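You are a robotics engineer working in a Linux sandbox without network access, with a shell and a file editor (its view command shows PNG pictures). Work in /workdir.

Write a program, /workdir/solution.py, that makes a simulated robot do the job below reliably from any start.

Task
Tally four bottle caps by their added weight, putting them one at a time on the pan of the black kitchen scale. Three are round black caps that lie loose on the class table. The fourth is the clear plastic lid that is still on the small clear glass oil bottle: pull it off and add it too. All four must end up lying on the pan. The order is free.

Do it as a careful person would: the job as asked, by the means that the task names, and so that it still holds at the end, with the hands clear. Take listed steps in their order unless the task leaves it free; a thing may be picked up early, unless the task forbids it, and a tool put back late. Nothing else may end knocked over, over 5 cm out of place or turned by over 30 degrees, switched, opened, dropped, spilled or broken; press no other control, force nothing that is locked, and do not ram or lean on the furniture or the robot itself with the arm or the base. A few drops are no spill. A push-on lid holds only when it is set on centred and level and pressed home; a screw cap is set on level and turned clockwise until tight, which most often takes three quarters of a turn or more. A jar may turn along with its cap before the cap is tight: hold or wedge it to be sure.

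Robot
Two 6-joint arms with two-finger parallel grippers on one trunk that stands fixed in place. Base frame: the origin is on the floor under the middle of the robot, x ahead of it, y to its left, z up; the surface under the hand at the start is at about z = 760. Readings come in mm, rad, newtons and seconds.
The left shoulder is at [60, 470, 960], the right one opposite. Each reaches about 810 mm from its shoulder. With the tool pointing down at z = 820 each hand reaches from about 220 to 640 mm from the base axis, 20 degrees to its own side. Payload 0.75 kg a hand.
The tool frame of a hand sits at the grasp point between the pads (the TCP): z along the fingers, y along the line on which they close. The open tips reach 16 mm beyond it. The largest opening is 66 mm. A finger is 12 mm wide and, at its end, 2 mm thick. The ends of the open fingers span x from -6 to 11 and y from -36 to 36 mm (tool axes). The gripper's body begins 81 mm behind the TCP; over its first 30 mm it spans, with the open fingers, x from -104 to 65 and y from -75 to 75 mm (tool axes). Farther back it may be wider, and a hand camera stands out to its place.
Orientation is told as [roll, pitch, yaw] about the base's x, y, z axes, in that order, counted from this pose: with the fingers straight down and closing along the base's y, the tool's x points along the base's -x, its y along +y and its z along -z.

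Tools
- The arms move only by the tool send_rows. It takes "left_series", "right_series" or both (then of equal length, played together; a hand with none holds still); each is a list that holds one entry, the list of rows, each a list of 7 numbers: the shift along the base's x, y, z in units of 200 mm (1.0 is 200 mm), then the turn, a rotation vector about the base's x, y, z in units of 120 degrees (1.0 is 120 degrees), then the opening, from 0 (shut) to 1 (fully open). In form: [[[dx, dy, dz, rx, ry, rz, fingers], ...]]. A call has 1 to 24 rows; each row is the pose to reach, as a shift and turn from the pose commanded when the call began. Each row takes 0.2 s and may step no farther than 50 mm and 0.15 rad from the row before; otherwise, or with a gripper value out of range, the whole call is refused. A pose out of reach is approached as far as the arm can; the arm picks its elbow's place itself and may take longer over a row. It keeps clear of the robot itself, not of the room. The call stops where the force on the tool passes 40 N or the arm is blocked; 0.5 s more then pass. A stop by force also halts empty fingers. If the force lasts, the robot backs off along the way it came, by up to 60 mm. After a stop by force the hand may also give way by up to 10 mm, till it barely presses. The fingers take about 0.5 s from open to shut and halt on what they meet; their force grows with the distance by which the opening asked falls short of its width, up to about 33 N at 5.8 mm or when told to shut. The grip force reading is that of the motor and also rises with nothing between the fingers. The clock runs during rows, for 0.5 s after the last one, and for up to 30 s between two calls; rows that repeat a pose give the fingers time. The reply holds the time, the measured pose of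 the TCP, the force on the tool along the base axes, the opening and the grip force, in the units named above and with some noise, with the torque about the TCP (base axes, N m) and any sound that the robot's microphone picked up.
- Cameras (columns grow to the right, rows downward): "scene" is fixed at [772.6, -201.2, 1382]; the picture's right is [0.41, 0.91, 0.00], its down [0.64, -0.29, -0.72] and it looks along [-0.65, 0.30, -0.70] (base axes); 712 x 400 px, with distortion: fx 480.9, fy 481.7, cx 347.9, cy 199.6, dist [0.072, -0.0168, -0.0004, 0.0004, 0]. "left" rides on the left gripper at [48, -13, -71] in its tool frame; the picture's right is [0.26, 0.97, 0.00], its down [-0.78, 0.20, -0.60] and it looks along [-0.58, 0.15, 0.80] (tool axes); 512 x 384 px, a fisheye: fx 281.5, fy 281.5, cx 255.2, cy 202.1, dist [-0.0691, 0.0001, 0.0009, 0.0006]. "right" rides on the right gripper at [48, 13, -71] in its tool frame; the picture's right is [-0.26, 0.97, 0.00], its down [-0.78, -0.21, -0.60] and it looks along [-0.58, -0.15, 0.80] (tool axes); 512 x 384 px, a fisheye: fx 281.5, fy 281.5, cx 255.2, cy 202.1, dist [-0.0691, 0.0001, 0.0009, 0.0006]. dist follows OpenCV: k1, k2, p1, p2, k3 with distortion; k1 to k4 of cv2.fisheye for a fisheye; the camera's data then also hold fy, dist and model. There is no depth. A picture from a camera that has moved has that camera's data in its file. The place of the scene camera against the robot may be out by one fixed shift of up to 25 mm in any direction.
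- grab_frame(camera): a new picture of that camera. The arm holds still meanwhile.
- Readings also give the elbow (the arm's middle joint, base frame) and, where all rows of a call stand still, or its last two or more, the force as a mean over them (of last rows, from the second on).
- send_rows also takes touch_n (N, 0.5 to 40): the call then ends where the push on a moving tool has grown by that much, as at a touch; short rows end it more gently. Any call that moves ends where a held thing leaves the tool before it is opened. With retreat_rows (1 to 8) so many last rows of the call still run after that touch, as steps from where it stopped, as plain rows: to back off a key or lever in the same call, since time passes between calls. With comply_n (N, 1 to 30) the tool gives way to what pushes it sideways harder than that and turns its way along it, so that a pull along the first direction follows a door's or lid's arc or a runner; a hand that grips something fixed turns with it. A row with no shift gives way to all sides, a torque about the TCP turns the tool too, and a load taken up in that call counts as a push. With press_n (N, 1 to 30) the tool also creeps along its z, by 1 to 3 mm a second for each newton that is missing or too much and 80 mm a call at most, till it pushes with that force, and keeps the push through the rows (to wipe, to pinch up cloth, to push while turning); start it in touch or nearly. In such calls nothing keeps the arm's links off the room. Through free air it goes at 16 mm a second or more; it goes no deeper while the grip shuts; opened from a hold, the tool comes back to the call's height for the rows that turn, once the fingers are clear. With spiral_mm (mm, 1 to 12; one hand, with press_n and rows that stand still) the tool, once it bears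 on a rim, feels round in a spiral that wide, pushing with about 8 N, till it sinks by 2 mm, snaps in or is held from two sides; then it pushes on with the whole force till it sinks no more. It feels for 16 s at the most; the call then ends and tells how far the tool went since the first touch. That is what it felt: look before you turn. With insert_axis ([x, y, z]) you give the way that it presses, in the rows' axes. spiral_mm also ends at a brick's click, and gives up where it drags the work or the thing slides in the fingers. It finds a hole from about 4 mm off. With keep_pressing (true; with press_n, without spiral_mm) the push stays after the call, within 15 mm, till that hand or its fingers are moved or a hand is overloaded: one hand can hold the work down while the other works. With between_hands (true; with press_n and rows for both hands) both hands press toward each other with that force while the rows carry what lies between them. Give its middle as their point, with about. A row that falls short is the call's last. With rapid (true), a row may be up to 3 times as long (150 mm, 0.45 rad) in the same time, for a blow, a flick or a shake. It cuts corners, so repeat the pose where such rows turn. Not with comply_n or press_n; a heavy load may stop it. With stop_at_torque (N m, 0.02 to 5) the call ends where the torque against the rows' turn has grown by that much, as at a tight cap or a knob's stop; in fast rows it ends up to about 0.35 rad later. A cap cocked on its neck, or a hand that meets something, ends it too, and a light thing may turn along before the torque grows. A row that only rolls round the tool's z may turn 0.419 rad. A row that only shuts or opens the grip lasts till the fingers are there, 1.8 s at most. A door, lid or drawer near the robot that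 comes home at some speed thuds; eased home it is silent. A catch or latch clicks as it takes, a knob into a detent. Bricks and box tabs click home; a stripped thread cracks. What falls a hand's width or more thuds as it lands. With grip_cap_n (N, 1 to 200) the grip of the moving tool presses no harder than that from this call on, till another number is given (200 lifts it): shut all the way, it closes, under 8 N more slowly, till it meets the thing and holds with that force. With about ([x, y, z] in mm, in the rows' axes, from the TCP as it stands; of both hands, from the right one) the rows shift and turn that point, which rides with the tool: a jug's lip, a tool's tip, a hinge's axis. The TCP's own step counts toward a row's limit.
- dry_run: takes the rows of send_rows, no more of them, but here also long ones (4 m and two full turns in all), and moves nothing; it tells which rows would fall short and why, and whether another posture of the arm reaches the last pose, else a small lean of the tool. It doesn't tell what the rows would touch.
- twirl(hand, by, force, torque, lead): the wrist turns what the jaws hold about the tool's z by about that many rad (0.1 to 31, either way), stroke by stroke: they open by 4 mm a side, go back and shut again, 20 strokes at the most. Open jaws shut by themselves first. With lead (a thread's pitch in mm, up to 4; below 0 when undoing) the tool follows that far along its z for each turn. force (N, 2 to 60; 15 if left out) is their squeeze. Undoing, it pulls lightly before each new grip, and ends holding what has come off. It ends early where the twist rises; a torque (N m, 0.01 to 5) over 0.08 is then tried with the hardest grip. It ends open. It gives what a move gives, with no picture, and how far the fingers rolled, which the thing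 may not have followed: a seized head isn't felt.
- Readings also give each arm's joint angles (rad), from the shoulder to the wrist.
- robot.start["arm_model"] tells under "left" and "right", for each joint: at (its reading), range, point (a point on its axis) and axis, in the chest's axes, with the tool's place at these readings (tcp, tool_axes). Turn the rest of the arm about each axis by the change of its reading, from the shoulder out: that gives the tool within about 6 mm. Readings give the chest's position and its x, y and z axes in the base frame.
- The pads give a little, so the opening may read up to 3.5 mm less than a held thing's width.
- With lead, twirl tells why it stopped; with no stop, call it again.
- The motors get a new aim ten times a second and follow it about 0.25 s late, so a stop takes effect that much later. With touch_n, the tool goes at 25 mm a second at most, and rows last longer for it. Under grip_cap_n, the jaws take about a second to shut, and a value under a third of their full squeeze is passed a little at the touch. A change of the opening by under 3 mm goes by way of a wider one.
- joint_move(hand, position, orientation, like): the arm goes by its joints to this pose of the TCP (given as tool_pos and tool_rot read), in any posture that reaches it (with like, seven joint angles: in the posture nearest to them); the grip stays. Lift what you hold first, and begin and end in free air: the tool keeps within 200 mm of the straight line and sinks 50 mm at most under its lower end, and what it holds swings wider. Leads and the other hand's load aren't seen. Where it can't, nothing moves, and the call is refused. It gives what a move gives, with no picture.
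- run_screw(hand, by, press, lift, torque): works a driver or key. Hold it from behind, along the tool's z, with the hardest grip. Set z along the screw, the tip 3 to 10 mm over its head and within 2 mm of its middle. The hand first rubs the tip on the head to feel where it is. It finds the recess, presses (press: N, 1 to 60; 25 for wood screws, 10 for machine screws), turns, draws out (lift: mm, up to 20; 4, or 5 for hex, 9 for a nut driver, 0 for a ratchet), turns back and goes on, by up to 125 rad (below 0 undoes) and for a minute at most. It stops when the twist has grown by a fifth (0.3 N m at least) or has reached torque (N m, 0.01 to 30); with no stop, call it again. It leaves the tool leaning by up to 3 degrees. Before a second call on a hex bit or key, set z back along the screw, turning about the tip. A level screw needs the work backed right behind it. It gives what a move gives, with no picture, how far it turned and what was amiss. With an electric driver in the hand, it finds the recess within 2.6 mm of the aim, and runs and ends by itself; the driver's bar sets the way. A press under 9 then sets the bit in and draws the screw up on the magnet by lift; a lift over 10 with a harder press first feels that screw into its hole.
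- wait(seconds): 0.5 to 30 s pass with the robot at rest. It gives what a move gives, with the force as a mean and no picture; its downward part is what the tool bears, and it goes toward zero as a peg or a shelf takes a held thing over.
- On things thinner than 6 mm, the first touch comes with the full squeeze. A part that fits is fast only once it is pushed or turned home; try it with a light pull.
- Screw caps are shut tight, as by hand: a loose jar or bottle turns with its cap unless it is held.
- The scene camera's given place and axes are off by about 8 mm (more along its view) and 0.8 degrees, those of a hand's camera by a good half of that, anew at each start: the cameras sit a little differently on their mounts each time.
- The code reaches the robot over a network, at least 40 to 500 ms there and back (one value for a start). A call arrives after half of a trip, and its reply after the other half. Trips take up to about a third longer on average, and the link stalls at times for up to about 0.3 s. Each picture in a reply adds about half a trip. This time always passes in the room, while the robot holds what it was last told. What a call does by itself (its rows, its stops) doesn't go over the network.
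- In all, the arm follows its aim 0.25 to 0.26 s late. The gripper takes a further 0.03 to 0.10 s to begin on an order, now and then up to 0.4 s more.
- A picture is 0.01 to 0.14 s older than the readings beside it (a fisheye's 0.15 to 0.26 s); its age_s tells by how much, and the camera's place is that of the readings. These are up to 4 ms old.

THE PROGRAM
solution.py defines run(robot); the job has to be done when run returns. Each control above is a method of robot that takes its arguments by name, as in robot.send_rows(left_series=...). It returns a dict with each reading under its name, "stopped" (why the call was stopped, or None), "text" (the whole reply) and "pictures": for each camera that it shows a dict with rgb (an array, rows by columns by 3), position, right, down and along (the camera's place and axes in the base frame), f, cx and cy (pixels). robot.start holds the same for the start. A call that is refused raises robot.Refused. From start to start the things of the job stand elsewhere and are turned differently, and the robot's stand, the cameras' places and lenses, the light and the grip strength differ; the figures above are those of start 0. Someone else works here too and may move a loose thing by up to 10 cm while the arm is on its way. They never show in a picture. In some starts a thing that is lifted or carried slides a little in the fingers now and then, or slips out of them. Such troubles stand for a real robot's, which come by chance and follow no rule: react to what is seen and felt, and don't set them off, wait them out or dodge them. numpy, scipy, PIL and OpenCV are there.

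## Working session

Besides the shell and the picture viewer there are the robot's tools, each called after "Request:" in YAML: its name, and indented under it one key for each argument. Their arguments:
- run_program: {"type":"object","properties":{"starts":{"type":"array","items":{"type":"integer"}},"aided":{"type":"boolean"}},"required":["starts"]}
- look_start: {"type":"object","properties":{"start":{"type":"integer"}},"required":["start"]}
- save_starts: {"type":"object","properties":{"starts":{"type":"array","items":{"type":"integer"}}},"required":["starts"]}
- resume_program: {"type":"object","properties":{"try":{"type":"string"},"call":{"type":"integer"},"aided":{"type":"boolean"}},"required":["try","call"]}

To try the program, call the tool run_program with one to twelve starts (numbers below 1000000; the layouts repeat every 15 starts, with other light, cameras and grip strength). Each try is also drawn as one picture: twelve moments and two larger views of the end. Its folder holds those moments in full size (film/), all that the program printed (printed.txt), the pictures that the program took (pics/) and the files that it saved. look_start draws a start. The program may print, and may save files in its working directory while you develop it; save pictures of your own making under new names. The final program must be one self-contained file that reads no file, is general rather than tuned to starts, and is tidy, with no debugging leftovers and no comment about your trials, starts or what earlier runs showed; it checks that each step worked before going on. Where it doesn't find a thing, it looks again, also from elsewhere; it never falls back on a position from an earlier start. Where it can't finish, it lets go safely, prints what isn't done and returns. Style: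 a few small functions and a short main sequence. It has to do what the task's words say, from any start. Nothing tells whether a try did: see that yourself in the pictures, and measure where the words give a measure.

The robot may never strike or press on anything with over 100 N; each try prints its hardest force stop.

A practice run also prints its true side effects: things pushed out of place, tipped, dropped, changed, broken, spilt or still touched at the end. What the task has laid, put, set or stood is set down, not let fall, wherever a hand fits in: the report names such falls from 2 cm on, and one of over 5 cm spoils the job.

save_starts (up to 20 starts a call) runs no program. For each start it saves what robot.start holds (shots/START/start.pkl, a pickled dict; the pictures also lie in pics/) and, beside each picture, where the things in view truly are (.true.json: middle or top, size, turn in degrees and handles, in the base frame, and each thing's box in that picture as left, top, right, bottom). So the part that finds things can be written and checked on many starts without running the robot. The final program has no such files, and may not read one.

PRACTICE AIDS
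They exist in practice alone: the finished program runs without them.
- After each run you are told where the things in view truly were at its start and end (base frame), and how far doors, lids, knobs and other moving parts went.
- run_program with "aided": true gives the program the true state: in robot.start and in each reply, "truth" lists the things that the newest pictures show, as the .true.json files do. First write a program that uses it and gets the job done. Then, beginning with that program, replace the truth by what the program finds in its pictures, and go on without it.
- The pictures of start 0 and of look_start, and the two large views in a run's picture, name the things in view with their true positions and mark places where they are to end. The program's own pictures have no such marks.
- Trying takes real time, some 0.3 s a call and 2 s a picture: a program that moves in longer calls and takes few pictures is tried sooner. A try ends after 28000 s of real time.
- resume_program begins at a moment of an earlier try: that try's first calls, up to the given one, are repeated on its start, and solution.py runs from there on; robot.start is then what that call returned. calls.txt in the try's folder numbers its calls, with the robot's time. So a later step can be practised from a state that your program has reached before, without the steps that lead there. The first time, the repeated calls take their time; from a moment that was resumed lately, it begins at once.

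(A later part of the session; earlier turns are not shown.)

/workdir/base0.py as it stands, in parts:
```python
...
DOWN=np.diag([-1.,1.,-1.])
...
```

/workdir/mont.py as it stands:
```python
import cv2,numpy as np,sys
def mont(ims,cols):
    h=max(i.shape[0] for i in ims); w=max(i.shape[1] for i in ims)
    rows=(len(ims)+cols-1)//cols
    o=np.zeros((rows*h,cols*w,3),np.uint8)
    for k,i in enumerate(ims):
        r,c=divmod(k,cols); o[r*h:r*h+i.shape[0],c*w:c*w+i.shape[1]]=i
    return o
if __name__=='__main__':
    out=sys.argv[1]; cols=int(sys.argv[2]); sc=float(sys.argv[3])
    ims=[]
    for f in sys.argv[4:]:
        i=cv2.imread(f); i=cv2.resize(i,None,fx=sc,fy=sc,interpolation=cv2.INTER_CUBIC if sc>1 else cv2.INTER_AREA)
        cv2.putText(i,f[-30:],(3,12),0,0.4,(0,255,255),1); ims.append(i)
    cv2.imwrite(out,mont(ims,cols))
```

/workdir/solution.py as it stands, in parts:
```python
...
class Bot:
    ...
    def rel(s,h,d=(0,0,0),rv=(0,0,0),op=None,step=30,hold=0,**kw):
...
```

```bash
cd /workdir; cat > kin.py <<'E'
import numpy as np
from scipy.spatial.transform import Rotation as Rot
J6=[0,1,3,4,5,6]
class Kin:
    def __init__(s,start,h):
        m=start['arm_model'][h]; o=np.array([0,0,960.])
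        s.q0=np.array(m['at'])[J6]; s.pt=np.array(m['point'])[J6]+o; s.ax=np.array(m['axis'])[J6]; s.ax/=np.linalg.norm(s.ax,axis=1)[:,None]
        s.tcp=np.array(m['tcp'])+o; s.R0=Rot.from_matrix(np.array(m['tool_axes']).T).as_matrix(); s.rng=np.array(m['range'])[J6]
    def fk(s,q):
        R=np.eye(3); t=np.zeros(3); A=[];P=[]
        Rs=Rot.from_rotvec(s.ax*(q-s.q0)[:,None]).as_matrix()
        for a,p,r in zip(s.ax,s.pt,Rs):
            A.append(R@a); P.append(R@p+t); t=t+R@(p-r@p); R=R@r
        p=R@s.tcp+t; A=np.array(A); s.P=np.array(P)
        return p,R@s.R0,np.vstack([np.cross(A,p-s.P).T,A.T])
    def ik(s,p,R,q):
        q=q.copy()
        for _ in range(40):
            a,B,J=s.fk(q); e=np.r_[p-a,Rot.from_matrix(R@B.T).as_rotvec()]
            if np.abs(e*[1,1,1,300,300,300]).max()<0.01: break
            d=np.linalg.solve(J,e); q+=d*min(1,0.3/np.abs(d).max())
        return q
E
cat > a2.py <<'E'
import pickle; from kin import *; from base0 import DOWN
np.set_printoptions(precision=3,suppress=True,linewidth=170)
for s in(0,1,7):
    st,log=pickle.load(open(f'runs/004_start{s}/log.pkl','rb'))
    for h in('left','right'):
        K=Kin(st,h); Q=[];T=[];E=[];JI=[];N=[];fe=[]
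        for n,cmd,r in log:
            q=np.array(r[h+'_joint angles'])[J6]; p,R,J=K.fk(q)
            pr=np.array(r[h+'_tool_pos']); Rr=Rot.from_euler('xyz',r[h+'_tool_rot']).as_matrix()@DOWN
            q2=K.ik(pr,Rr,q); fe.append(q2-q); q=q2
            qc=K.ik(*cmd[h],q); Q.append(q); E.append(qc-q); T.append(J.T@np.r_[np.array(r[h+'_force'])/1000,r[h+'_wrist_torque']]); JI.append(np.linalg.inv(J)); N.append(n)
        Q,T,E,JI,N=map(np.array,(Q,T,E,JI,N))
        # E + JI@off = -T*c
        A=np.concatenate([JI,np.einsum('ni,ij->nij',T,np.eye(6))],2).reshape(-1,12); x=np.linalg.lstsq(A,-E.ravel(),rcond=None)[0]
        res=(A@x+E.ravel()).reshape(-1,6)
        print(s,h,'qnoise',np.std(fe,0)*1e3,'off',x[:3],x[3:6]*1e3,'\n   kp',1/x[6:],'res mrad',res.std(0)*1e3)
        dq=np.diff(Q,axis=0); E2=E+JI@x[:6]
        for j in range(6):
            up=(dq[:,j]>.006)&(N[1:]>0); dn=(dq[:,j]<-.006)&(N[1:]>0)
            e=E2[1:,j]*1e3; t=T[1:,j]
            print('    j',j,'up %.1f+-%.1f dn %.1f+-%.1f'%(e[up].mean(),e[up].std(),e[dn].mean(),e[dn].std()),' tau %.2f+-%.2f %.2f+-%.2f'%(t[up].mean(),t[up].std(),t[dn].mean(),t[dn].std()))
        if s==0 and h=='left':
            for i in range(1,32): print(N[i],(dq[i-1]*1e3).round(1),(E2[i]*1e3).round(1),T[i].round(2))
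E
python3 a2.py
```

```text
0 left qnoise [0.793 0.883 1.055 0.945 1.032 1.187] off [-0.836  0.177 -2.124] [ 9.449 12.916 -3.02 ] 
   kp [  859.467  -410.427   630.096 -1372.787  -924.5      20.421] res mrad [ 2.946 14.583  5.527  4.415  4.738  4.173]
    j 0 up 3.0+-1.7 dn -2.0+-2.2  tau -0.38+-0.65 0.27+-0.59
    j 1 up 16.1+-4.0 dn -19.4+-6.0  tau 1.18+-0.61 0.69+-1.24
    j 2 up 6.8+-5.2 dn -8.4+-6.6  tau -3.83+-1.63 4.36+-1.12
    j 3 up 3.4+-3.5 dn -0.9+-3.6  tau 0.08+-0.23 0.17+-0.31
    j 4 up 4.0+-5.1 dn -3.9+-4.7  tau 1.88+-1.78 -1.49+-2.18
    j 5 up 2.0+-3.7 dn -2.8+-5.2  tau -0.01+-0.04 0.02+-0.03
0 [-0.2 -0.2  5.5 -3.5 -5.9 -0.7] [-2.4  0.3  2.9 -0.3 -1.3  3.3] [ 0.53 -0.87 -3.   -0.25 -1.42  0.02]
0 [-0.8 -0.7  1.2  0.6 -0.8  1.2] [-1.7  1.   1.7 -1.  -0.5  2.1] [ 0.68  0.16 -0.56  0.27 -0.41 -0.03]
0 [-0.5 -0.4  0.2  0.  -0.  -0.5] [-1.2  1.4  1.5 -1.  -0.5  2.7] [ 0.41 -0.1  -0.46  0.19 -0.24  0.02]
6 [ 17.3  -1.5 -28.   -0.1  26.7 -13.1] [ 5.7  0.1 -5.9 -6.   2.5  3.4] [-0.83  1.82  2.49  0.22  0.71  0.02]
12 [ 4.6  0.3 -7.8 -3.3  9.1 -8.8] [ 0.8  4.8 -9.4  6.   4.3 -0.6] [-0.41  1.32  2.65  0.3   0.97  0.01]
3 [ 19.1  19.8 -22.3  -8.1  -3.3  27.4] [ 2.4 16.8 -7.1  1.1 -7.3  0.9] [-1.16  0.59  4.41  0.43  3.2  -0.01]
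6 [ -25.9   42.1 -132.    53.1   59.1  -76.6] [-4.6 11.4 -0.7  3.5 -4.  -2.9] [-0.37  1.03  4.76  0.56  2.86  0.02]
12 [ -13.2   95.9 -157.6  232.9  230.  -295.6] [-2.1 14.3 -5.6 -1.8  3.7 -5.5] [0.07 1.77 5.42 0.23 3.07 0.04]
3 [ 27.4  -1.2  42.8  -4.5 -13.6   1.6] [ 2.5 -7.9  5.2 -5.9 -2.4 -1.7] [-0.12 -0.84 -3.9  -0.18 -2.36  0.  ]
6 [ 1.1  0.5 -0.3 -5.1  1.  -9.9] [ -5.   -2.7  -2.2   0.4   0.7 -10.9] [0.32 1.58 3.32 0.44 1.49 0.04]
12 [-16.2   0.5   5.1   3.5  -5.4 -11. ] [  2.4 -15.3   6.6  -3.5  -4.7   2.1] [ 0.77 -0.26 -4.71  0.03 -3.28 -0.03]
3 [ 0.9 -1.8  6.3 -4.  -2.7 -2.7] [  3.2 -15.1  14.1   0.7  -6.2  -1.5] [-0.22 -1.09 -4.51 -0.3  -3.    0.04]
12 [ -10.    43.8 -104.3  -28.7   98.2  577.5] [-5.4 11.6  1.9  1.9 -3.3  2.8] [ 0.09  1.4   4.89  0.49  2.91 -0.02]
0 [-0.2  0.7 -1.5 -0.1  0.8 -0.3] [-5.2 10.9  3.4  2.  -4.1  3.1] [-0.09  1.01  4.5   0.36  2.81 -0.04]
0 [-0.3  0.3 -0.9 -1.6 -0.2  0.9] [-4.9 10.5  4.3  3.6 -3.8  2.2] [-0.14  0.54  3.39  0.26  2.22 -0.01]
0 [-0.6  1.  -1.6 -0.1  0.5 -0.7] [-4.3  9.6  5.8  3.7 -4.3  3. ] [ 0.12 -0.12  2.05  0.25  1.61 -0.05]
12 [ -5.2  10.5 -10.6  -0.3  -0.1  -1.2] [-4.4 11.3 -2.4 -0.7  2.9 -3. ] [-0.44  1.53  5.12  0.32  3.05 -0.01]
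3 [ -20.6  193.1 -287.9  -64.7  122.5  -32.9] [ -1.6  28.6 -34.2  -4.8  19.   -1.9] [-0.52  1.78  5.3   0.42  3.92  0.01]
6 [-72.8 -51.9 129.3 -12.3 -77.2 -63.2] [ -1.2 -28.8   8.3  -0.9  -0.6   1.9] [ 1.43 -0.62 -5.8   0.11 -4.63  0.01]
12 [-23.3 -12.8   9.1 -10.7   9.7  24.2] [ -3.6 -31.7  10.9  -1.   -6.5   3.1] [ 0.13  3.11  2.02  0.47 -0.27 -0.04]
12 [ 201.4 -517.6  784.5  -47.3 -755.1 -216.1] [  0.8 -15.9  11.5  -1.7 -15.6  -2.5] [ 0.03  0.15 -4.19 -0.42 -2.51  0.03]
6 [ -1.1  -1.4   2.    6.4 -12.4 -12.9] [ -4.4  -7.1  -2.   10.3  -0.4 -11.4] [ 1.01  0.79 -1.93  0.15 -1.4   0.01]
12 [ 9.4 -0.2  7.9 -7.2 -9.6 29.6] [ 3.8 -5.5  1.5  0.8  2.  -0.1] [-0.45  0.39 -0.86 -0.19 -0.95  0.01]
3 [  8.8  -2.9   8.9 -12.9   0.7  15. ] [  1.6 -14.9   6.3   2.8  -6.5  -0.6] [ 0.27  0.21 -4.46 -0.32 -2.82  0.02]
6 [ 27.5   0.  -58.1 -16.   35.4  27.7] [  1.    0.1 -10.8   2.1   1.    1. ] [-0.92  2.36  2.86  0.2   0.67  0.08]
12 [ -35.7  105.3 -137.5  -29.6  196.1 -218.1] [-4.4 16.7 -7.2  0.2  2.3 -5.9] [-0.32  0.83  4.55  0.72  2.52  0.03]
0 [-0.6  1.5 -2.9  0.7  2.5  0.5] [-3.8 15.2 -4.3 -0.6 -0.2 -6.3] [-0.61  0.87  4.07  0.55  2.18  0.08]
0 [-0.8  0.6 -1.2  0.1  0.3 -1. ] [-3.  14.5 -3.1 -0.7 -0.5 -5.3] [-0.21  0.48  3.28  0.56  1.85  0.05]
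0 [-0.3  0.3 -0.8 -1.2 -1.2  0.5] [-2.7 14.2 -2.3  0.5  0.7 -5.8] [-0.05 -0.33  1.75  0.41  1.17  0.08]
3 [ -47.8  -14.2  111.4   33.3 -108.  -124.7] [  1.9 -17.9   8.5  -1.9  -5.    2.9] [ 1.44  0.57 -4.21 -0.03 -2.91 -0.02]
6 [-2.8 -2.6  3.8  1.5 -3.8 -2.8] [ 3.8 -7.4 -1.8 -9.1 -4.8 11.1] [ 0.79  0.88 -1.81  0.03 -1.35 -0.03]
0 right qnoise [0.679 0.837 1.143 0.913 1.006 1.061] off [-0.942  0.003  0.309] [-9.458 11.121  4.412] 
   kp [ 4206.426 34121.438   631.261   521.062  -961.643    27.911] res mrad [ 2.785 15.83   5.563  4.356  5.37   4.174]
    j 0 up 2.8+-2.3 dn -1.4+-2.6  tau -0.18+-0.54 0.36+-0.54
    j 1 up 14.5+-3.9 dn -20.4+-5.2  tau 0.88+-1.89 0.49+-1.48
    j 2 up 7.7+-5.6 dn -8.2+-5.6  tau -4.44+-1.53 4.95+-1.38
    j 3 up 1.2+-3.8 dn -2.9+-4.3  tau 0.03+-0.22 0.14+-0.24
    j 4 up 3.4+-4.8 dn -4.4+-4.8  tau 1.43+-2.23 -1.56+-2.32
    j 5 up 1.8+-3.9 dn -0.4+-5.1  tau -0.02+-0.03 0.03+-0.05
1 left qnoise [0.642 0.841 1.07  0.899 1.012 1.013] off [-0.355  0.12  -2.733] [14.453 13.739 -2.825] 
   kp [   885.567   -238.916    677.046    437.158  -1170.466 -12942.659] res mrad [ 2.99  12.673  5.329  4.304  5.01   4.437]
    j 0 up 3.5+-1.9 dn -2.6+-2.3  tau -0.30+-0.72 0.16+-0.69
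    j 1 up 15.9+-3.7 dn -16.1+-4.7  tau 1.58+-0.96 0.06+-1.46
    j 2 up 8.7+-4.2 dn -8.1+-6.2  tau -5.08+-0.71 5.39+-1.16
    j 3 up 3.2+-3.4 dn -2.5+-3.4  tau 0.07+-0.23 0.17+-0.33
    j 4 up 4.7+-4.2 dn -4.2+-4.4  tau 2.00+-2.24 -1.84+-2.29
    j 5 up 2.9+-3.8 dn -4.2+-3.9  tau 0.00+-0.04 0.00+-0.05
1 right qnoise [0.618 0.786 0.911 0.794 1.051 0.962] off [-0.946 -0.852 -2.096] [-11.279  10.641   3.22 ] 
   kp [ 535.595 1687.625  628.066  240.491 -824.916   24.348] res mrad [ 2.762 14.641  4.332  4.106  5.572  3.856]
    j 0 up 3.4+-2.1 dn -2.4+-1.5  tau -0.18+-0.38 0.33+-0.42
    j 1 up 13.8+-3.4 dn -17.8+-4.2  tau 0.73+-1.33 0.69+-1.38
    j 2 up 6.6+-5.0 dn -6.4+-5.3  tau -3.64+-1.62 4.13+-1.26
    j 3 up 1.9+-3.0 dn -3.7+-3.5  tau 0.02+-0.21 0.09+-0.23
    j 4 up 3.8+-5.3 dn -4.1+-4.8  tau 1.06+-2.00 -1.16+-2.23
    j 5 up 3.5+-3.4 dn -2.2+-3.5  tau -0.02+-0.03 0.02+-0.04
7 left qnoise [0.697 0.773 1.055 0.917 1.062 1.09 ] off [-1.311  1.062 -1.687] [11.323 13.665 -2.47 ] 
   kp [  704.448  -524.508   552.193 -2412.764  -667.192    32.76 ] res mrad [ 2.745 16.055  3.685  4.501  4.067  4.611]
    j 0 up 2.6+-2.3 dn -2.7+-1.8  tau -0.30+-0.59 0.24+-0.59
    j 1 up 17.3+-2.6 dn -20.0+-4.5  tau 1.09+-0.90 0.61+-1.14
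    j 2 up 8.1+-3.8 dn -7.6+-4.0  tau -4.32+-0.66 4.29+-1.22
    j 3 up 3.0+-4.3 dn -0.9+-4.0  tau 0.13+-0.23 0.10+-0.30
    j 4 up 4.1+-3.7 dn -3.9+-4.3  tau 1.79+-1.98 -1.67+-2.10
    j 5 up 2.5+-4.3 dn -3.7+-4.6  tau -0.01+-0.03 0.02+-0.03
7 right qnoise [0.64  0.829 1.003 0.943 1.023 1.081] off [-0.322 -0.294 -0.997] [-13.086   9.08    3.498] 
   kp [  456.916   852.103   609.159   264.961 -1067.456    24.198] res mrad [ 2.679 15.28   3.734  3.833  4.224  4.081]
    j 0 up 3.2+-2.2 dn -2.1+-2.0  tau -0.27+-0.46 0.42+-0.42
    j 1 up 15.1+-2.6 dn -19.6+-4.6  tau 0.34+-1.53 0.49+-1.12
    j 2 up 7.2+-4.3 dn -7.0+-3.7  tau -3.87+-1.42 4.10+-1.24
    j 3 up 1.8+-2.5 dn -3.3+-3.7  tau -0.02+-0.22 0.02+-0.23
    j 4 up 4.4+-3.5 dn -2.9+-3.5  tau 1.02+-2.14 -1.09+-2.31
    j 5 up 2.7+-3.2 dn -2.6+-3.5  tau -0.02+-0.04 0.02+-0.03
```

```bash
cd /workdir; head -c 900 runs/004_start0/calls.txt; cat > a3.py <<'E'
import pickle; from kin import *; from base0 import DOWN
from scipy.optimize import least_squares
from scipy.spatial.transform import Slerp
np.set_printoptions(precision=2,suppress=True,linewidth=170)
for s in(0,1,7):
    st,log=pickle.load(open(f'runs/004_start{s}/log.pkl','rb'))
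    for h in('left','right'):
        K=Kin(st,h); Q=[];QC=[];JJ=[];N=[];TT=[]
        for n,cmd,r in log:
            q=np.array(r[h+'_joint angles'])[J6]; p,R,J=K.fk(q)
            pr=np.array(r[h+'_tool_pos']); Rr=Rot.from_euler('xyz',r[h+'_tool_rot']).as_matrix()@DOWN
            q=K.ik(pr,Rr,q); Q.append(q); QC.append(K.ik(*cmd[h],q)); JJ.append(J); N.append(n); TT.append(r['time'])
        Q,QC,JJ,N=map(np.array,(Q,QC,JJ,N)); JI=np.linalg.inv(JJ)
        def res(x):
            qc=(QC+JI@x[:6])[1:]; pred=np.clip(Q[:-1],qc-x[6:12]/1e3,qc+x[6:12]/1e3)
            e=np.einsum('nij,nj->ni',JJ[1:],Q[1:]-pred)[N[1:]>0]
            return (e*[1,1,1,200,200,200]).ravel()
        r=least_squares(res,np.r_[np.zeros(6),3,17,8,2,4,2],loss='soft_l1'); e=r.fun.reshape(-1,6)*[1,1,1,5,5,5]
        print(s,h,r.x[:3],r.x[3:6]*1e3,r.x[6:],'res',e.std(0))
        if s==7 and h=='left':
            for n,a in list(zip(N[1:][N[1:]>0],e))[:30]: print(n,a)
E
python3 a3.py
```

```text
1 0.1 s dry_run
2 3.3 s send_rows
3 5.0 s wait
4 7.7 s wait
5 12.3 s wait
6 14.2 s send_rows
7 17.3 s send_rows
8 18.5 s send_rows
9 20.4 s send_rows
10 23.5 s send_rows
11 24.8 s send_rows
12 26.6 s send_rows
13 29.7 s send_rows
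14 31.0 s send_rows
15 34.0 s send_rows
16 35.7 s wait
17 38.4 s wait
18 43.1 s wait
19 46.2 s send_rows
20 47.4 s send_rows
21 49.4 s send_rows
22 52.5 s send_rows
23 55.7 s send_rows
24 57.6 s send_rows
25 60.6 s send_rows
26 61.9 s send_rows
27 63.8 s send_rows
28 66.9 s send_rows
29 68.5 s wait
30 71.2 s wait
31 75.9 s wait
32 77.2 s send_rows
33 79.1 s send_rows
34 82.2 s send_rows
35 83.5 s send_rows
36 86.5 s send_rows
37 89.6 s send_rows
38 90.9 s send_rows
39 92.8 s send_rows
40 95.9 s send_rows
41 99.0 s send_rows
42 100.7 s wait
43 103.3 s wait
44 108.0 s wait
45 109.9 s send_rows
46 112.9 s send_rows
47 114.2 s send_rows
48 116.1 s send_rows
49 119.20 left [-0.73  0.54 -2.77] [11.   13.58 -2.67] [ 2.79 16.87  7.12  2.68  4.17  2.83] res [0.69 0.85 1.25 3.43 3.78 2.81]
0 right [-0.75 -0.03 -1.19] [-12.51  13.81   3.67] [ 2.21 16.06  6.51  2.53  2.91  2.5 ] res [0.87 0.76 1.42 3.08 3.79 2.79]
1 left [-0.24  0.17 -2.47] [14.57 12.69 -1.95] [ 2.69 15.43  8.81  2.84  5.21  2.97] res [0.72 0.76 1.38 3.12 3.06 2.71]
1 right [-0.84 -0.84 -3.37] [-12.93  13.26   2.41] [ 2.85 14.8   5.65  2.37  3.25  3.01] res [0.72 0.91 1.46 3.31 3.46 2.82]
7 left [-1.07  1.09 -1.99] [13.57 14.01 -1.7 ] [ 2.64 17.94  7.37  1.67  4.21  2.58] res [0.63 0.65 1.19 2.91 3.98 2.71]
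6 [-0.22 -0.13  1.84  2.79 -2.24 -3.77]
12 [-0.25  0.28 -0.25  0.97 -0.08 -3.06]
3 [-0.57 -0.66 -0.15 -2.95 -4.27  1.6 ]
6 [-0.81  0.06  0.17  1.08  1.15 -1.28]
12 [ 0.15  0.08 -0.18 -1.26 -3.77  1.21]
3 [ 0.2  -0.33  0.08 -2.63 -0.57  2.04]
6 [-0.14  0.2  -0.4   1.32 -0.43 -0.55]
12 [ 0.15 -0.05  1.46  0.04  0.62 -1.86]
3 [ 0.03  0.08 -1.22 -1.32 -1.98  2.33]
12 [ 0.37  0.41  0.22 -0.27 -5.56  1.21]
12 [ 0.09 -0.6   0.03 -1.42 -3.25  0.4 ]
3 [-1.47 -0.39 -1.19  1.93  0.18  2.61]
6 [-0.41  0.03 -3.79  0.77  4.42  3.02]
12 [-0.35  0.5  -4.7   7.7   9.54 -2.69]
12 [-0.08  1.29  1.59  2.09  0.49  0.31]
6 [-0.68  0.01  0.94 -0.35 -5.66 -2.37]
12 [ 0.45  0.59 -0.25  0.1   2.12 -6.51]
3 [ 0.17  0.87 -1.06  0.71  2.09 -5.14]
6 [ 0.24  0.61  0.16 -1.46  0.52  1.7 ]
12 [-0.28  0.5   0.18 -2.82  3.63 -0.73]
3 [-0.53  0.67  1.34 -2.39 -2.06  3.42]
6 [-0.41  1.29  0.04  2.41  5.55 -1.73]
12 [-0.82  0.4   0.77  0.34  4.39 -5.12]
3 [-1.57  0.36  0.1  -3.64  3.21 -1.12]
12 [ 0.37  0.48 -0.18 -2.22  2.18 -1.05]
12 [ 1.25  0.78  1.63 -4.35 -1.08  4.7 ]
3 [-0.76  0.63 -0.35  1.25  0.2  -3.89]
6 [-0.34  1.23  0.09 -5.95 -2.45 -0.39]
12 [-1.55  0.77 -1.06  0.85  6.72  0.3 ]
12 [-0.15  0.18 -0.33  1.44 -8.28 -5.61]
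7 right [-0.19 -0.14 -2.19] [-14.25  11.37   2.43] [ 3.04 16.45  5.99  2.39  2.92  3.55] res [0.66 0.8  1.31 3.1  3.05 2.37]
```

```bash
cd /workdir
cat > base1.py <<'E'
import pickle, cv2
DOWN=np.diag([-1.,1.,-1.]); PLAY=np.array([2.7,16.3,7,2.4,3.8,2.8])/1e3
def rpy(r,p,y): return Rot.from_euler('xyz',[r,p,y],degrees=True).as_matrix()@DOWN
class Bot:
    def __init__(s,robot):
        s.r=robot; s.st=robot.start; s.open={h:min(1,s.st[h+'_width']/66) for h in('left','right')}; s.log=[]; s.truth=robot.start.get('truth')
        s.K={h:Kin(robot.start,h) for h in s.open}
    def pos(s,h): return np.array(s.st[h+'_tool_pos'])
    def rot(s,h): return s.K[h].fk(s.q(h))[1]
    def q(s,h): return np.array(s.st[h+'_joint angles'])[J6]
    def show(s,h,tag=''):
        t=s.st; print(tag,'t',t['time'],h,t[h+'_tool_pos'],np.degrees(t[h+'_tool_rot']).round(1),'F',t[h+'_force'],'w',t[h+'_width'],t[h+'_grasp_force'],t['stopped'] or '',t.get('sound',''))
    def rows(s,h,p,R,step):
        K=s.K[h]; q=s.q(h); p0=s.pos(h); R0=s.rot(h); q=K.ik(p0,R0,q); R=R0 if R is None else R
        rv=Rot.from_matrix(R@R0.T).as_rotvec(); n=max(1,int(np.ceil(max(np.linalg.norm(p-p0)/step,np.linalg.norm(rv)/0.08)))); Q=[]
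        for i in range(1,n+1):
            q1=K.ik(p0+(p-p0)*i/n,Rot.from_rotvec(rv*i/n).as_matrix()@R0,q); Q.append(q1+PLAY*np.clip((q1-q)/.0005,-1,1)); q=q1
        Q+=[Q[-1],Q[-1],q]; out=[]
        for x in Q:
            a,B,_=K.fk(x); out.append([*map(float,(a-p0)/200),*map(float,Rot.from_matrix(B@R0.T).as_rotvec()/np.radians(120)),float(s.open[h])])
        return out
    def go(s,h,p,R=None,step=20,quiet=False,**kw):
        p=np.array(p,float); rows=s.rows(h,p,R,step)
        if len(rows)>24:
            R0=s.rot(h); R=R0 if R is None else R
            s.go(h,(p+s.pos(h))/2,Rot.from_rotvec(Rot.from_matrix(R@R0.T).as_rotvec()/2).as_matrix()@R0,step,True); return s.go(h,p,R,step,quiet,**kw)
        s.st=s.r.send_rows(**{h+'_series':[rows]},**kw)
        if not quiet or s.st['stopped']: s.show(h,'err '+str(np.round(s.pos(h)-p,1)))
    def grip(s,h,op,**kw):
        s.open[h]=op; s.st=s.r.send_rows(**{h+'_series':[[[0,0,0,0,0,0,op]]*2]},**kw); s.show(h,'grip')
    def pic(s,c,tag=''):
        r=s.r.grab_frame(camera=c); s.log.append((tag,c,r,s.st)); s.truth=r.get('truth'); return r['pictures'][c]
    def save(s): pickle.dump((s.r.start,s.log),open('log.pkl','wb'))
    def tell(s,*names): print('   truth',[(t['name'],t.get('centre'),t.get('tilt')) for t in s.truth if t['name'] in names])
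def things(tr,name):
    return [np.array(t.get('centre',t.get('top'))) for t in tr if t['name']==name]
E
cat > e3.py <<'E'
def run(robot):
    b=Bot(robot)
    P=things(b.truth,'kitchen scale pan')[0]; L=things(b.truth,'plastic lid')[0]
    try:
        for h,o,sg in(('right','left',-1),('left','right',1)):
            b.go(o,[300,-300*sg,1020],rpy(0,0,0))
            for p,R in [((-70,40,200),(0,0,0)),((-70,40,130),(0,0,0)),((-70,90,170),(0,15,0)),((-40,20,170),(0,0,-40)),((-40,60,170),(0,0,30)),((-40,40,130),(0,-25,-40)),((-40,40,130),(0,-50,-50)),((-60,60,170),(0,0,0))]:
                b.go(h,P+np.array(p)*[1,sg,1],rpy(*(np.array(R)*[sg,1,sg]))); b.pic(h)
        b.go('left',L+(0,0,80),rpy(0,0,0)); b.pic('left'); L=things(b.truth,'plastic lid')[0]
        b.go('left',L+(0,0,30),rpy(0,0,0)); b.pic('left')
        b.go('left',L+(0,0,10),rpy(0,0,0),step=8); b.pic('left'); b.pic('scene')
        b.grip('left',0); b.pic('left'); b.tell('plastic lid','oil bottle')
        for z in (14,18,22,10):
            b.go('left',L+(0,0,z),step=3); b.pic('scene'); b.tell('plastic lid','oil bottle')
        b.grip('left',1); b.go('left',L+(0,0,80))
    finally: b.save()
E
cat kin.py base1.py e3.py > solution.py
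```

```text
(no output)
```

Request:
run_program:
  starts: [4,6]
  aided: true

```text
start 4: the program ran to its end; ended at 107 s after 53 calls; force stops 0; side effects: oil was pushed out of place; picture: runs/005_start4/film.png
truly, at the start (base frame, mm): bottle cap middle [400.0, 150.0, 770.0], turned -90.0 degrees; kitchen scale pan top [448.0, 30.0, 780.0], turned -90.0 degrees; bottle cap middle [400.0, -90.0, 770.0], turned -90.0 degrees; bottle cap middle [490.0, -90.0, 770.0], turned -90.0 degrees; oil bottle middle [490.0, 155.0, 807.0], turned -90.0 degrees; kitchen scale tare button middle [344.0, -25.0, 781.0], slid to -0.0 (shut 0.0, open 2.0); spatula middle [428.0, -137.0, 765.0], turned -1.0 degrees; plastic lid middle [490.0, 155.0, 851.0], turned -90.0 degrees; kitchen scale middle [430.0, 30.0, 771.0], turned -90.0 degrees; laminated menu middle [432.0, 40.0, 761.0], turned -91.0 degrees; work mat middle [451.0, 34.0, 760.0], turned -90.0 degrees; candle wick middle [445.0, 308.0, 833.0], turned -90.0 degrees; wooden lid middle [568.0, -283.0, 839.0], turned -90.0 degrees; probe cap middle [353.0, 220.0, 765.0], turned -89.0 degrees; probe cap middle [355.0, -358.0, 765.0], turned -92.0 degrees; wick tube middle [564.0, -111.0, 767.0], turned 2.0 degrees
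truly, at the end (base frame, mm): bottle cap middle [400.0, 150.0, 770.0], turned -90.0 degrees; kitchen scale pan top [448.0, 30.0, 780.0], turned -90.0 degrees; bottle cap middle [400.0, -90.0, 770.0], turned -90.0 degrees; bottle cap middle [490.0, -90.0, 770.0], turned -90.0 degrees; oil bottle middle [546.0, 148.0, 807.0], turned -46.0 degrees; plastic lid middle [546.0, 148.0, 851.0], turned -46.0 degrees; power button middle [487.0, 211.0, 787.0], slid to -0.0 (shut 0.0, open 1.0); unit button middle [486.0, 234.0, 787.0], slid to -0.0 (shut 0.0, open 1.0); thermometer middle [427.0, 222.0, 774.0], turned -89.0 degrees; wick holder middle [574.0, 153.0, 762.0], turned -88.0 degrees; wooden lid middle [560.0, 310.0, 839.0], turned -90.0 degrees; candle wick middle [445.0, 308.0, 833.0], turned -90.0 degrees; sticker backing middle [569.0, 230.0, 761.0], turned -95.0 degrees; melter lid middle [650.0, 36.0, 938.0], turned 174.0 degrees; kitchen scale middle [430.0, 30.0, 771.0], turned -90.0 degrees; work mat middle [451.0, 34.0, 760.0], turned -90.0 degrees
truly, parts that move: kitchen scale tare button slides from 0 (shut) to 2 (open) mm: -0 at the start, -0 to -0 on the way, -0 at the end; melter heat switch turns from 0 (shut) to 14 (open) degrees: -0 at the start, -0 to -0 on the way, -0 at the end; power button slides from 0 (shut) to 1 (open) mm: -0 at the start, -0 to -0 on the way, -0 at the end; unit button slides from 0 (shut) to 1 (open) mm: -0 at the start, -0 to -0 on the way, -0 at the end
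.3 -1.3  0.1] F [3.7, 5.7, 4.0] w 66.0 0.2  
err [-1.3 -0.5  7.1] t 43.5 right [298.7, -300.5, 1027.1] [0.5 0.1 0. ] F [-1.5, 0.6, -1.1] w 66.0 0.1  
err [-0.1  1.2 -7.3] t 47.8 left [377.9, 71.2, 972.7] [0.7 0.5 0. ] F [-12.5, 16.7, -8.5] w 66.0 0.1  
err [-0.8  0.1 -0.8] t 51.0 left [377.2, 70.1, 909.2] [ 0.   0.  -0.1] F [0.7, -2.0, -0.4] w 66.0 0.1  
err [ 1.3  0.1 -1.8] t 54.2 left [379.3, 120.1, 948.2] [ 0.  15.2  0.4] F [4.1, -2.9, -1.1] w 66.0 0.1  
err [-1.  -1.3  1.6] t 58.8 left [407.0, 48.7, 951.6] [ -1.2   0.  -40.4] F [8.0, -9.5, 3.8] w 66.0 0.1  
err [ 0.9  0.1 -3.6] t 64.5 left [408.9, 90.1, 946.4] [ 1.9 -1.2 30.1] F [-3.0, 3.4, -4.3] w 66.0 0.1  
err [-1.7  1.4  1.1] t 70.2 left [406.3, 71.4, 911.1] [ -1.7 -23.4 -40.1] F [7.0, -7.5, -0.1] w 66.0 0.0  
err [ 0.5 -1.4  3. ] t 74.3 left [408.5, 68.6, 913.0] [  0.3 -49.9 -50.1] F [7.6, -5.2, -1.1] w 66.0 0.1  
err [ 20.  -21.8 -36.9] t 76.5 left [408.0, 68.2, 913.1] [ -0.4 -50.  -49.4] F [6.7, -5.5, -3.2] w 66.0 0.1  
err [-81.7 -85.7 -18.5] t 78.7 left [408.3, 69.3, 912.5] [ -0.7 -49.8 -48.9] F [1.4, -5.6, -4.0] w 66.0 0.0  
err [-80.7 -84.8  31.8] t 80.9 left [409.3, 70.2, 912.8] [ -1.  -49.8 -48.6] F [3.4, -4.5, -3.4] w 66.0 0.1  
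err [ 1.   0.7 10.2] t 86.8 left [491.0, 155.7, 871.2] [ 0.5 -0.9  0.2] F [-7.4, 6.4, 3.7] w 66.0 0.0  
grip t 90.2 left [491.0, 155.1, 870.1] [ 0.5 -0.8  0.1] F [-11.3, 8.4, -0.3] w 0.1 26.3  
   truth [('oil bottle', [546.0, 148.0, 807.0], 0), ('plastic lid', [546.0, 148.0, 851.0], 0)]
err [-1.9  1.4 -7.4] t 93.1 left [488.1, 156.4, 857.6] [ 1.1 -0.1  0.1] F [-8.7, 6.5, -1.7] w 0.1 25.7  
   truth [('oil bottle', [546.0, 148.0, 807.0], 0), ('plastic lid', [546.0, 148.0, 851.0], 0)]
err [ 1.7 -1.5  0.6] t 96.3 left [491.7, 153.5, 869.6] [ 0.9 -0.4  0.1] F [14.0, -10.3, 2.8] w 0.1 25.6  
   truth [('oil bottle', [546.0, 148.0, 807.0], 0), ('plastic lid', [546.0, 148.0, 851.0], 0)]
err [-0.2 -0.1 -4.9] t 99.2 left [489.8, 154.9, 868.1] [1.2 0.  0.1] F [17.5, -12.9, 1.1] w 0.1 26.1  
   truth [('oil bottle', [546.0, 148.0, 807.0], 0), ('plastic lid', [546.0, 148.0, 851.0], 0)]
err [ 0.  -0.4  4.3] t 102.1 left [490.0, 154.6, 865.3] [ 1.  -0.2  0. ] F [13.9, -11.1, 1.4] w 0.1 26.1  
   truth [('oil bottle', [546.0, 148.0, 807.0], 0), ('plastic lid', [546.0, 148.0, 851.0], 0)]
grip t 104.8 left [490.0, 154.6, 864.9] [ 1.  -0.3  0. ] F [11.3, -9.3, 1.1] w 65.9 0.0  
err [ 2.5 -0.4 -5.6] t 107.2 left [492.5, 154.6, 925.4] [1.4 0.3 0. ] F [20.3, -15.2, 4.6] w 65.9 0.1

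start 6: the program ran to its end; ended at 86 s after 53 calls; force stops 0; side effects: none; picture: runs/005_start6/film.png
truly, at the start (base frame, mm): bottle cap middle [350.0, 100.0, 770.0], turned -90.0 degrees; kitchen scale pan top [398.0, -20.0, 780.0], turned -90.0 degrees; bottle cap middle [350.0, -140.0, 770.0], turned -90.0 degrees; bottle cap middle [440.0, -140.0, 770.0], turned -90.0 degrees; oil bottle middle [440.0, 105.0, 807.0], turned -90.0 degrees; plastic lid middle [440.0, 105.0, 851.0], turned -90.0 degrees; kitchen scale tare button middle [294.0, -75.0, 781.0], slid to -0.0 (shut 0.0, open 2.0); spatula middle [378.0, -187.0, 765.0], turned -1.0 degrees; candle wick middle [395.0, 258.0, 833.0], turned -90.0 degrees; kitchen scale middle [380.0, -20.0, 771.0], turned -90.0 degrees; probe cap middle [303.0, 171.0, 765.0], turned -89.0 degrees; laminated menu middle [382.0, -10.0, 761.0], turned -91.0 degrees; wicked jar middle [395.0, 258.0, 800.0], turned -90.0 degrees; work mat middle [400.0, -15.0, 760.0], turned -90.0 degrees; wooden lid middle [510.0, 260.0, 839.0], turned -90.0 degrees; melter lid middle [600.0, -14.0, 938.0], turned 174.0 degrees
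truly, at the end (base frame, mm): bottle cap middle [350.0, 100.0, 770.0], turned -90.0 degrees; kitchen scale pan top [398.0, -20.0, 780.0], turned -90.0 degrees; bottle cap middle [350.0, -140.0, 770.0], turned -90.0 degrees; bottle cap middle [440.0, -140.0, 770.0], turned -90.0 degrees; oil bottle middle [440.0, 106.0, 807.0], turned -90.0 degrees; plastic lid middle [440.0, 106.0, 851.0], turned -90.0 degrees; power button middle [437.0, 161.0, 787.0], slid to -0.0 (shut 0.0, open 1.0); unit button middle [436.0, 184.0, 787.0], slid to -0.0 (shut 0.0, open 1.0); thermometer middle [377.0, 172.0, 774.0], turned -89.0 degrees; wick holder middle [523.0, 103.0, 762.0], turned -88.0 degrees; candle wick middle [395.0, 258.0, 833.0], turned -90.0 degrees; wooden lid middle [510.0, 260.0, 839.0], turned -90.0 degrees; melter lid middle [600.0, -14.0, 938.0], turned 174.0 degrees; wick sticker middle [520.0, 179.0, 762.0], turned -95.0 degrees; sticker backing middle [519.0, 180.0, 761.0], turned -95.0 degrees; kitchen scale middle [380.0, -20.0, 771.0], turned -90.0 degrees
truly, parts that move: kitchen scale tare button slides from 0 (shut) to 2 (open) mm: -0 at the start, -0 to -0 on the way, -0 at the end; melter heat switch turns from 0 (shut) to 14 (open) degrees: -0 at the start, -0 to -0 on the way, -0 at the end; power button slides from 0 (shut) to 1 (open) mm: -0 at the start, -0 to -0 on the way, -0 at the end; unit button slides from 0 (shut) to 1 (open) mm: -0 at the start, -0 to -0 on the way, -0 at the end
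6, -81.4, 955.6] [-1.1 -1.6 -0.2] F [-0.2, 0.4, -0.5] w 66.2 0.1  
err [1.2 2.6 7.3] t 33.8 right [301.2, -297.4, 1027.3] [ 0.6 -0.2  0.1] F [4.3, 5.4, 3.4] w 66.2 0.0  
err [ 0.6  0.8 -9.7] t 38.1 left [328.6, 20.8, 970.3] [1.  0.1 0. ] F [-10.2, 19.9, -9.0] w 65.9 0.0  
err [-0.9  1.1  1.1] t 40.4 left [327.1, 21.1, 911.1] [0.2 0.  0. ] F [-4.8, 11.6, -4.8] w 65.9 0.0  
err [-0.4 -2.2 -1.9] t 42.7 left [327.6, 67.8, 948.1] [-0.1 15.   0.4] F [13.6, -16.4, 3.3] w 65.9 0.2  
err [0.4 0.8 2. ] t 46.2 left [358.4, 0.8, 952.0] [ -0.8   0.6 -40.3] F [-13.7, 21.5, -7.8] w 65.9 0.1  
err [-0.2 -1.  -5.2] t 51.0 left [357.8, 39.0, 944.8] [ 1.4 -1.6 29.8] F [12.9, -19.7, 4.0] w 65.9 0.1  
err [-0.7  2.2  2.4] t 55.9 left [357.3, 22.2, 912.4] [ -1.4 -23.2 -40.1] F [4.2, -6.4, -0.7] w 65.9 0.0  
err [ 1.7 -2.   4.5] t 59.0 left [359.7, 18.0, 914.5] [  0.1 -50.9 -50.1] F [3.8, -8.9, -2.1] w 65.9 0.1  
err [-1.8  1.1 -1.6] t 63.7 left [336.2, 41.1, 948.4] [ 1.1 -0.1  0.2] F [-11.2, 16.8, -5.9] w 65.9 0.0  
err [-0.4  0.  -0.6] t 66.7 left [439.6, 105.0, 930.4] [-0.2  0.3  0.1] F [-3.1, 2.8, -0.9] w 65.9 0.1  
err [ 0.   1.  -0.1] t 68.9 left [440.0, 106.0, 880.9] [-0.2 -0.2 -0.1] F [7.2, -4.6, 1.4] w 65.9 0.0  
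err [-0.7 -0.9  0.8] t 71.1 left [439.3, 104.1, 861.8] [0.  0.2 0. ] F [1.2, -1.5, 0.1] w 65.9 0.1  
grip t 73.3 left [440.0, 103.7, 861.5] [-0.2  0.1  0. ] F [8.5, -7.9, 2.2] w 45.2 30.3  
   truth [('oil bottle', [440.0, 102.0, 808.0], 3), ('plastic lid', [441.0, 99.0, 852.0], 3)]
err [-1.7  0.3 -3.3] t 75.3 left [438.3, 105.3, 861.7] [ 0.1  0.4 -0.1] F [8.4, -7.2, -0.4] w 45.2 30.2  
   truth [('oil bottle', [439.0, 104.0, 808.0], 3), ('plastic lid', [439.0, 101.0, 852.0], 3)]
err [ 0.6  1.5 -0.9] t 77.5 left [440.6, 106.5, 868.1] [ 0.3  0.6 -0.1] F [5.6, -5.7, -0.9] w 45.2 29.7  
   truth [('oil bottle', [441.0, 105.0, 814.0], 4), ('plastic lid', [441.0, 102.0, 858.0], 4)]
err [-0.7 -0.2 -2. ] t 79.4 left [439.3, 104.8, 871.0] [ 0.4  0.7 -0.1] F [-2.9, 2.9, -4.8] w 45.2 30.0  
   truth [('oil bottle', [439.0, 103.0, 817.0], 4), ('plastic lid', [440.0, 101.0, 861.0], 4)]
err [-0.2 -0.6  3.3] t 81.7 left [439.8, 104.4, 864.3] [ 0.2  0.5 -0.1] F [-8.6, 6.7, -4.9] w 45.2 29.9  
   truth [('oil bottle', [440.0, 103.0, 811.0], 3), ('plastic lid', [441.0, 100.0, 854.0], 3)]
grip t 83.6 left [439.0, 105.3, 864.3] [ 0.4  0.6 -0.1] F [4.0, -3.5, 0.8] w 66.0 0.1  
err [ 2.4 -2.5 -2.1] t 85.7 left [442.4, 102.5, 928.9] [ 0.3  0.5 -0.1] F [3.8, -4.9, -1.7] w 66.0 0.0
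```

```bash
cd /workdir; head -9 runs/005_start4/printed.txt; python3 - <<'E'
import pickle
st,log=pickle.load(open('runs/005_start4/log.pkl','rb'))
for i,(tag,c,r,s) in enumerate(log):
    print(i,c,s['time'],s['left_joint angles'],[t['centre'] for t in r['truth'] if t['name']=='oil bottle'])
print([l for l in log[15][3]['text'].split('\n') if not l.startswith('right')])
E
```

```text
err [-1.   1.4  1.4] t 3.0 left [299.0, 301.4, 1021.4] [-0.3  0.   0.2] F [1.8, -1.4, -0.2] w 66.0 0.0  
err [-1.4 -0.3 -1.2] t 6.2 right [376.6, -10.3, 978.8] [0.  0.  0.3] F [-15.3, -22.0, -7.9] w 66.0 0.0  
err [ -0.9  -2.  -14.1] t 9.4 right [377.1, -12.0, 895.9] [-1.2  0.7 -0.2] F [-2.3, -2.7, -4.5] w 66.0 0.1  
err [2.7 0.7 2.3] t 12.7 right [380.7, -59.3, 952.3] [ 0.1 14.9 -0.4] F [18.1, 19.8, 3.5] w 66.0 0.0  
err [-11.9 -13.2   0.1] t 17.2 right [396.1, -3.2, 950.1] [ 1.4  0.4 40.4] F [-1.2, -0.6, 0.0] w 66.0 0.1  
err [ 2.1  0.2 -4.7] t 22.8 right [410.1, -29.8, 945.3] [ -1.8  -1.5 -29.9] F [8.6, 11.3, 1.3] w 66.0 0.1  
err [-1.1 -1.4 -1.9] t 28.6 right [406.9, -11.4, 908.1] [  1.6 -22.9  40.2] F [1.2, 1.0, -3.5] w 66.0 0.1  
err [0.3 0.7 2.1] t 32.6 right [408.3, -9.3, 912.1] [  0.6 -50.1  50.1] F [3.7, 4.5, -3.8] w 66.0 0.1  
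err [1.3 1.6 7.3] t 38.2 right [389.3, -28.4, 957.3] [-1.3 -1.3  0.1] F [3.7, 5.7, 4.0] w 66.0 0.2  
0 right 6.2 [0.613, -0.211, 0.0, 1.932, 0.003, 1.419, 0.614] [[490.0, 155.0, 807.0]]
1 right 9.4 [0.614, -0.211, 0.0, 1.932, 0.003, 1.419, 0.614] [[490.0, 155.0, 807.0]]
2 right 12.7 [0.614, -0.211, 0.0, 1.932, 0.003, 1.419, 0.614] [[490.0, 155.0, 807.0]]
3 right 17.2 [0.614, -0.213, 0.0, 1.932, 0.003, 1.419, 0.614] [[490.0, 155.0, 807.0]]
4 right 22.8 [0.614, -0.213, 0.0, 1.932, 0.003, 1.419, 0.614] [[490.0, 155.0, 807.0]]
5 right 28.6 [0.614, -0.213, 0.0, 1.934, 0.003, 1.417, 0.614] [[490.0, 155.0, 807.0]]
6 right 32.6 [0.614, -0.213, 0.0, 1.934, 0.003, 1.417, 0.614] [[490.0, 155.0, 807.0]]
7 right 38.2 [0.614, -0.213, 0.0, 1.936, 0.003, 1.417, 0.614] [[490.0, 155.0, 807.0]]
8 left 47.8 [0.899, 0.576, 0.0, 1.018, 0.0, 1.564, 0.897] [[490.0, 155.0, 807.0]]
9 left 51.0 [0.901, 0.597, 0.0, 1.196, 0.0, 1.351, 0.899] [[490.0, 155.0, 807.0]]
10 left 54.2 [0.754, 0.574, 0.0, 1.126, 0.183, 1.637, 0.756] [[490.0, 155.0, 807.0]]
11 left 58.8 [0.874, 0.735, 0.0, 0.808, 0.021, 1.597, 0.169] [[490.0, 155.0, 807.0]]
12 left 64.5 [0.84, 0.618, 0.0, 1.033, -0.028, 1.518, 1.365] [[490.0, 155.0, 807.0]]
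13 left 70.2 [0.869, 0.407, 0.0, 1.569, -0.054, 0.761, 0.195] [[490.0, 155.0, 807.0]]
14 left 74.3 [0.852, 0.298, 0.0, 1.95, 0.447, 0.028, -0.463] [[490.0, 155.0, 807.0]]
15 left 76.5 [0.852, 0.297, 0.0, 1.95, 0.545, 0.026, -0.552] [[490.0, 155.0, 807.0]]
16 left 78.7 [0.848, 0.297, 0.0, 1.951, 0.572, 0.03, -0.576] [[490.0, 155.0, 807.0]]
17 left 80.9 [0.846, 0.297, 0.0, 1.951, 0.62, 0.031, -0.621] [[490.0, 155.0, 807.0]]
18 left 86.8 [0.635, 0.716, 0.0, 1.114, -0.017, 1.306, 0.642] [[496.0, 167.0, 810.0]]
19 scene 86.8 [0.635, 0.716, 0.0, 1.114, -0.017, 1.306, 0.642] [[496.0, 167.0, 810.0]]
20 left 90.2 [0.637, 0.719, 0.0, 1.108, -0.016, 1.307, 0.642] [[546.0, 148.0, 807.0]]
21 scene 93.1 [0.639, 0.735, 0.0, 1.126, -0.017, 1.293, 0.644] [[546.0, 148.0, 807.0]]
22 scene 96.3 [0.639, 0.733, 0.0, 1.086, -0.017, 1.326, 0.644] [[546.0, 148.0, 807.0]]
23 scene 99.2 [0.639, 0.733, 0.0, 1.091, -0.017, 1.33, 0.644] [[546.0, 148.0, 807.0]]
24 scene 102.1 [0.639, 0.733, 0.0, 1.1, -0.016, 1.316, 0.642] [[546.0, 148.0, 807.0]]
['time: 76.5', 'left_tool_pos: [408.0, 68.2, 913.1]', 'left_tool_rot: [-0.007, -0.873, -0.862]', 'left_force: [6.7, -5.5, -3.2]', 'left_wrist_torque: [0.12, 0.19, -0.11]', 'left_width: 66.0', 'left_grasp_force: 0.1', 'left_joint angles: [0.852, 0.297, 0.0, 1.95, 0.545, 0.026, -0.552]', 'left_elbow: [156.0, 360.4, 1228.7]', "left hand out of reach, approached as far as the arm can: row 1 (row 1: the arm can't take that pose from this posture; short by 12.0 mm and 0.052 rad)", "left joints allow a turn about the tool's z of: [2.618, -4.887]", 'chest position: [-0.3, 0.1, 960.2]', 'chest axes: [[1.0, 0.0, 0.0], [0.0, 1.0, 0.0], [0.0, 0.0, 1.0]]']
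```

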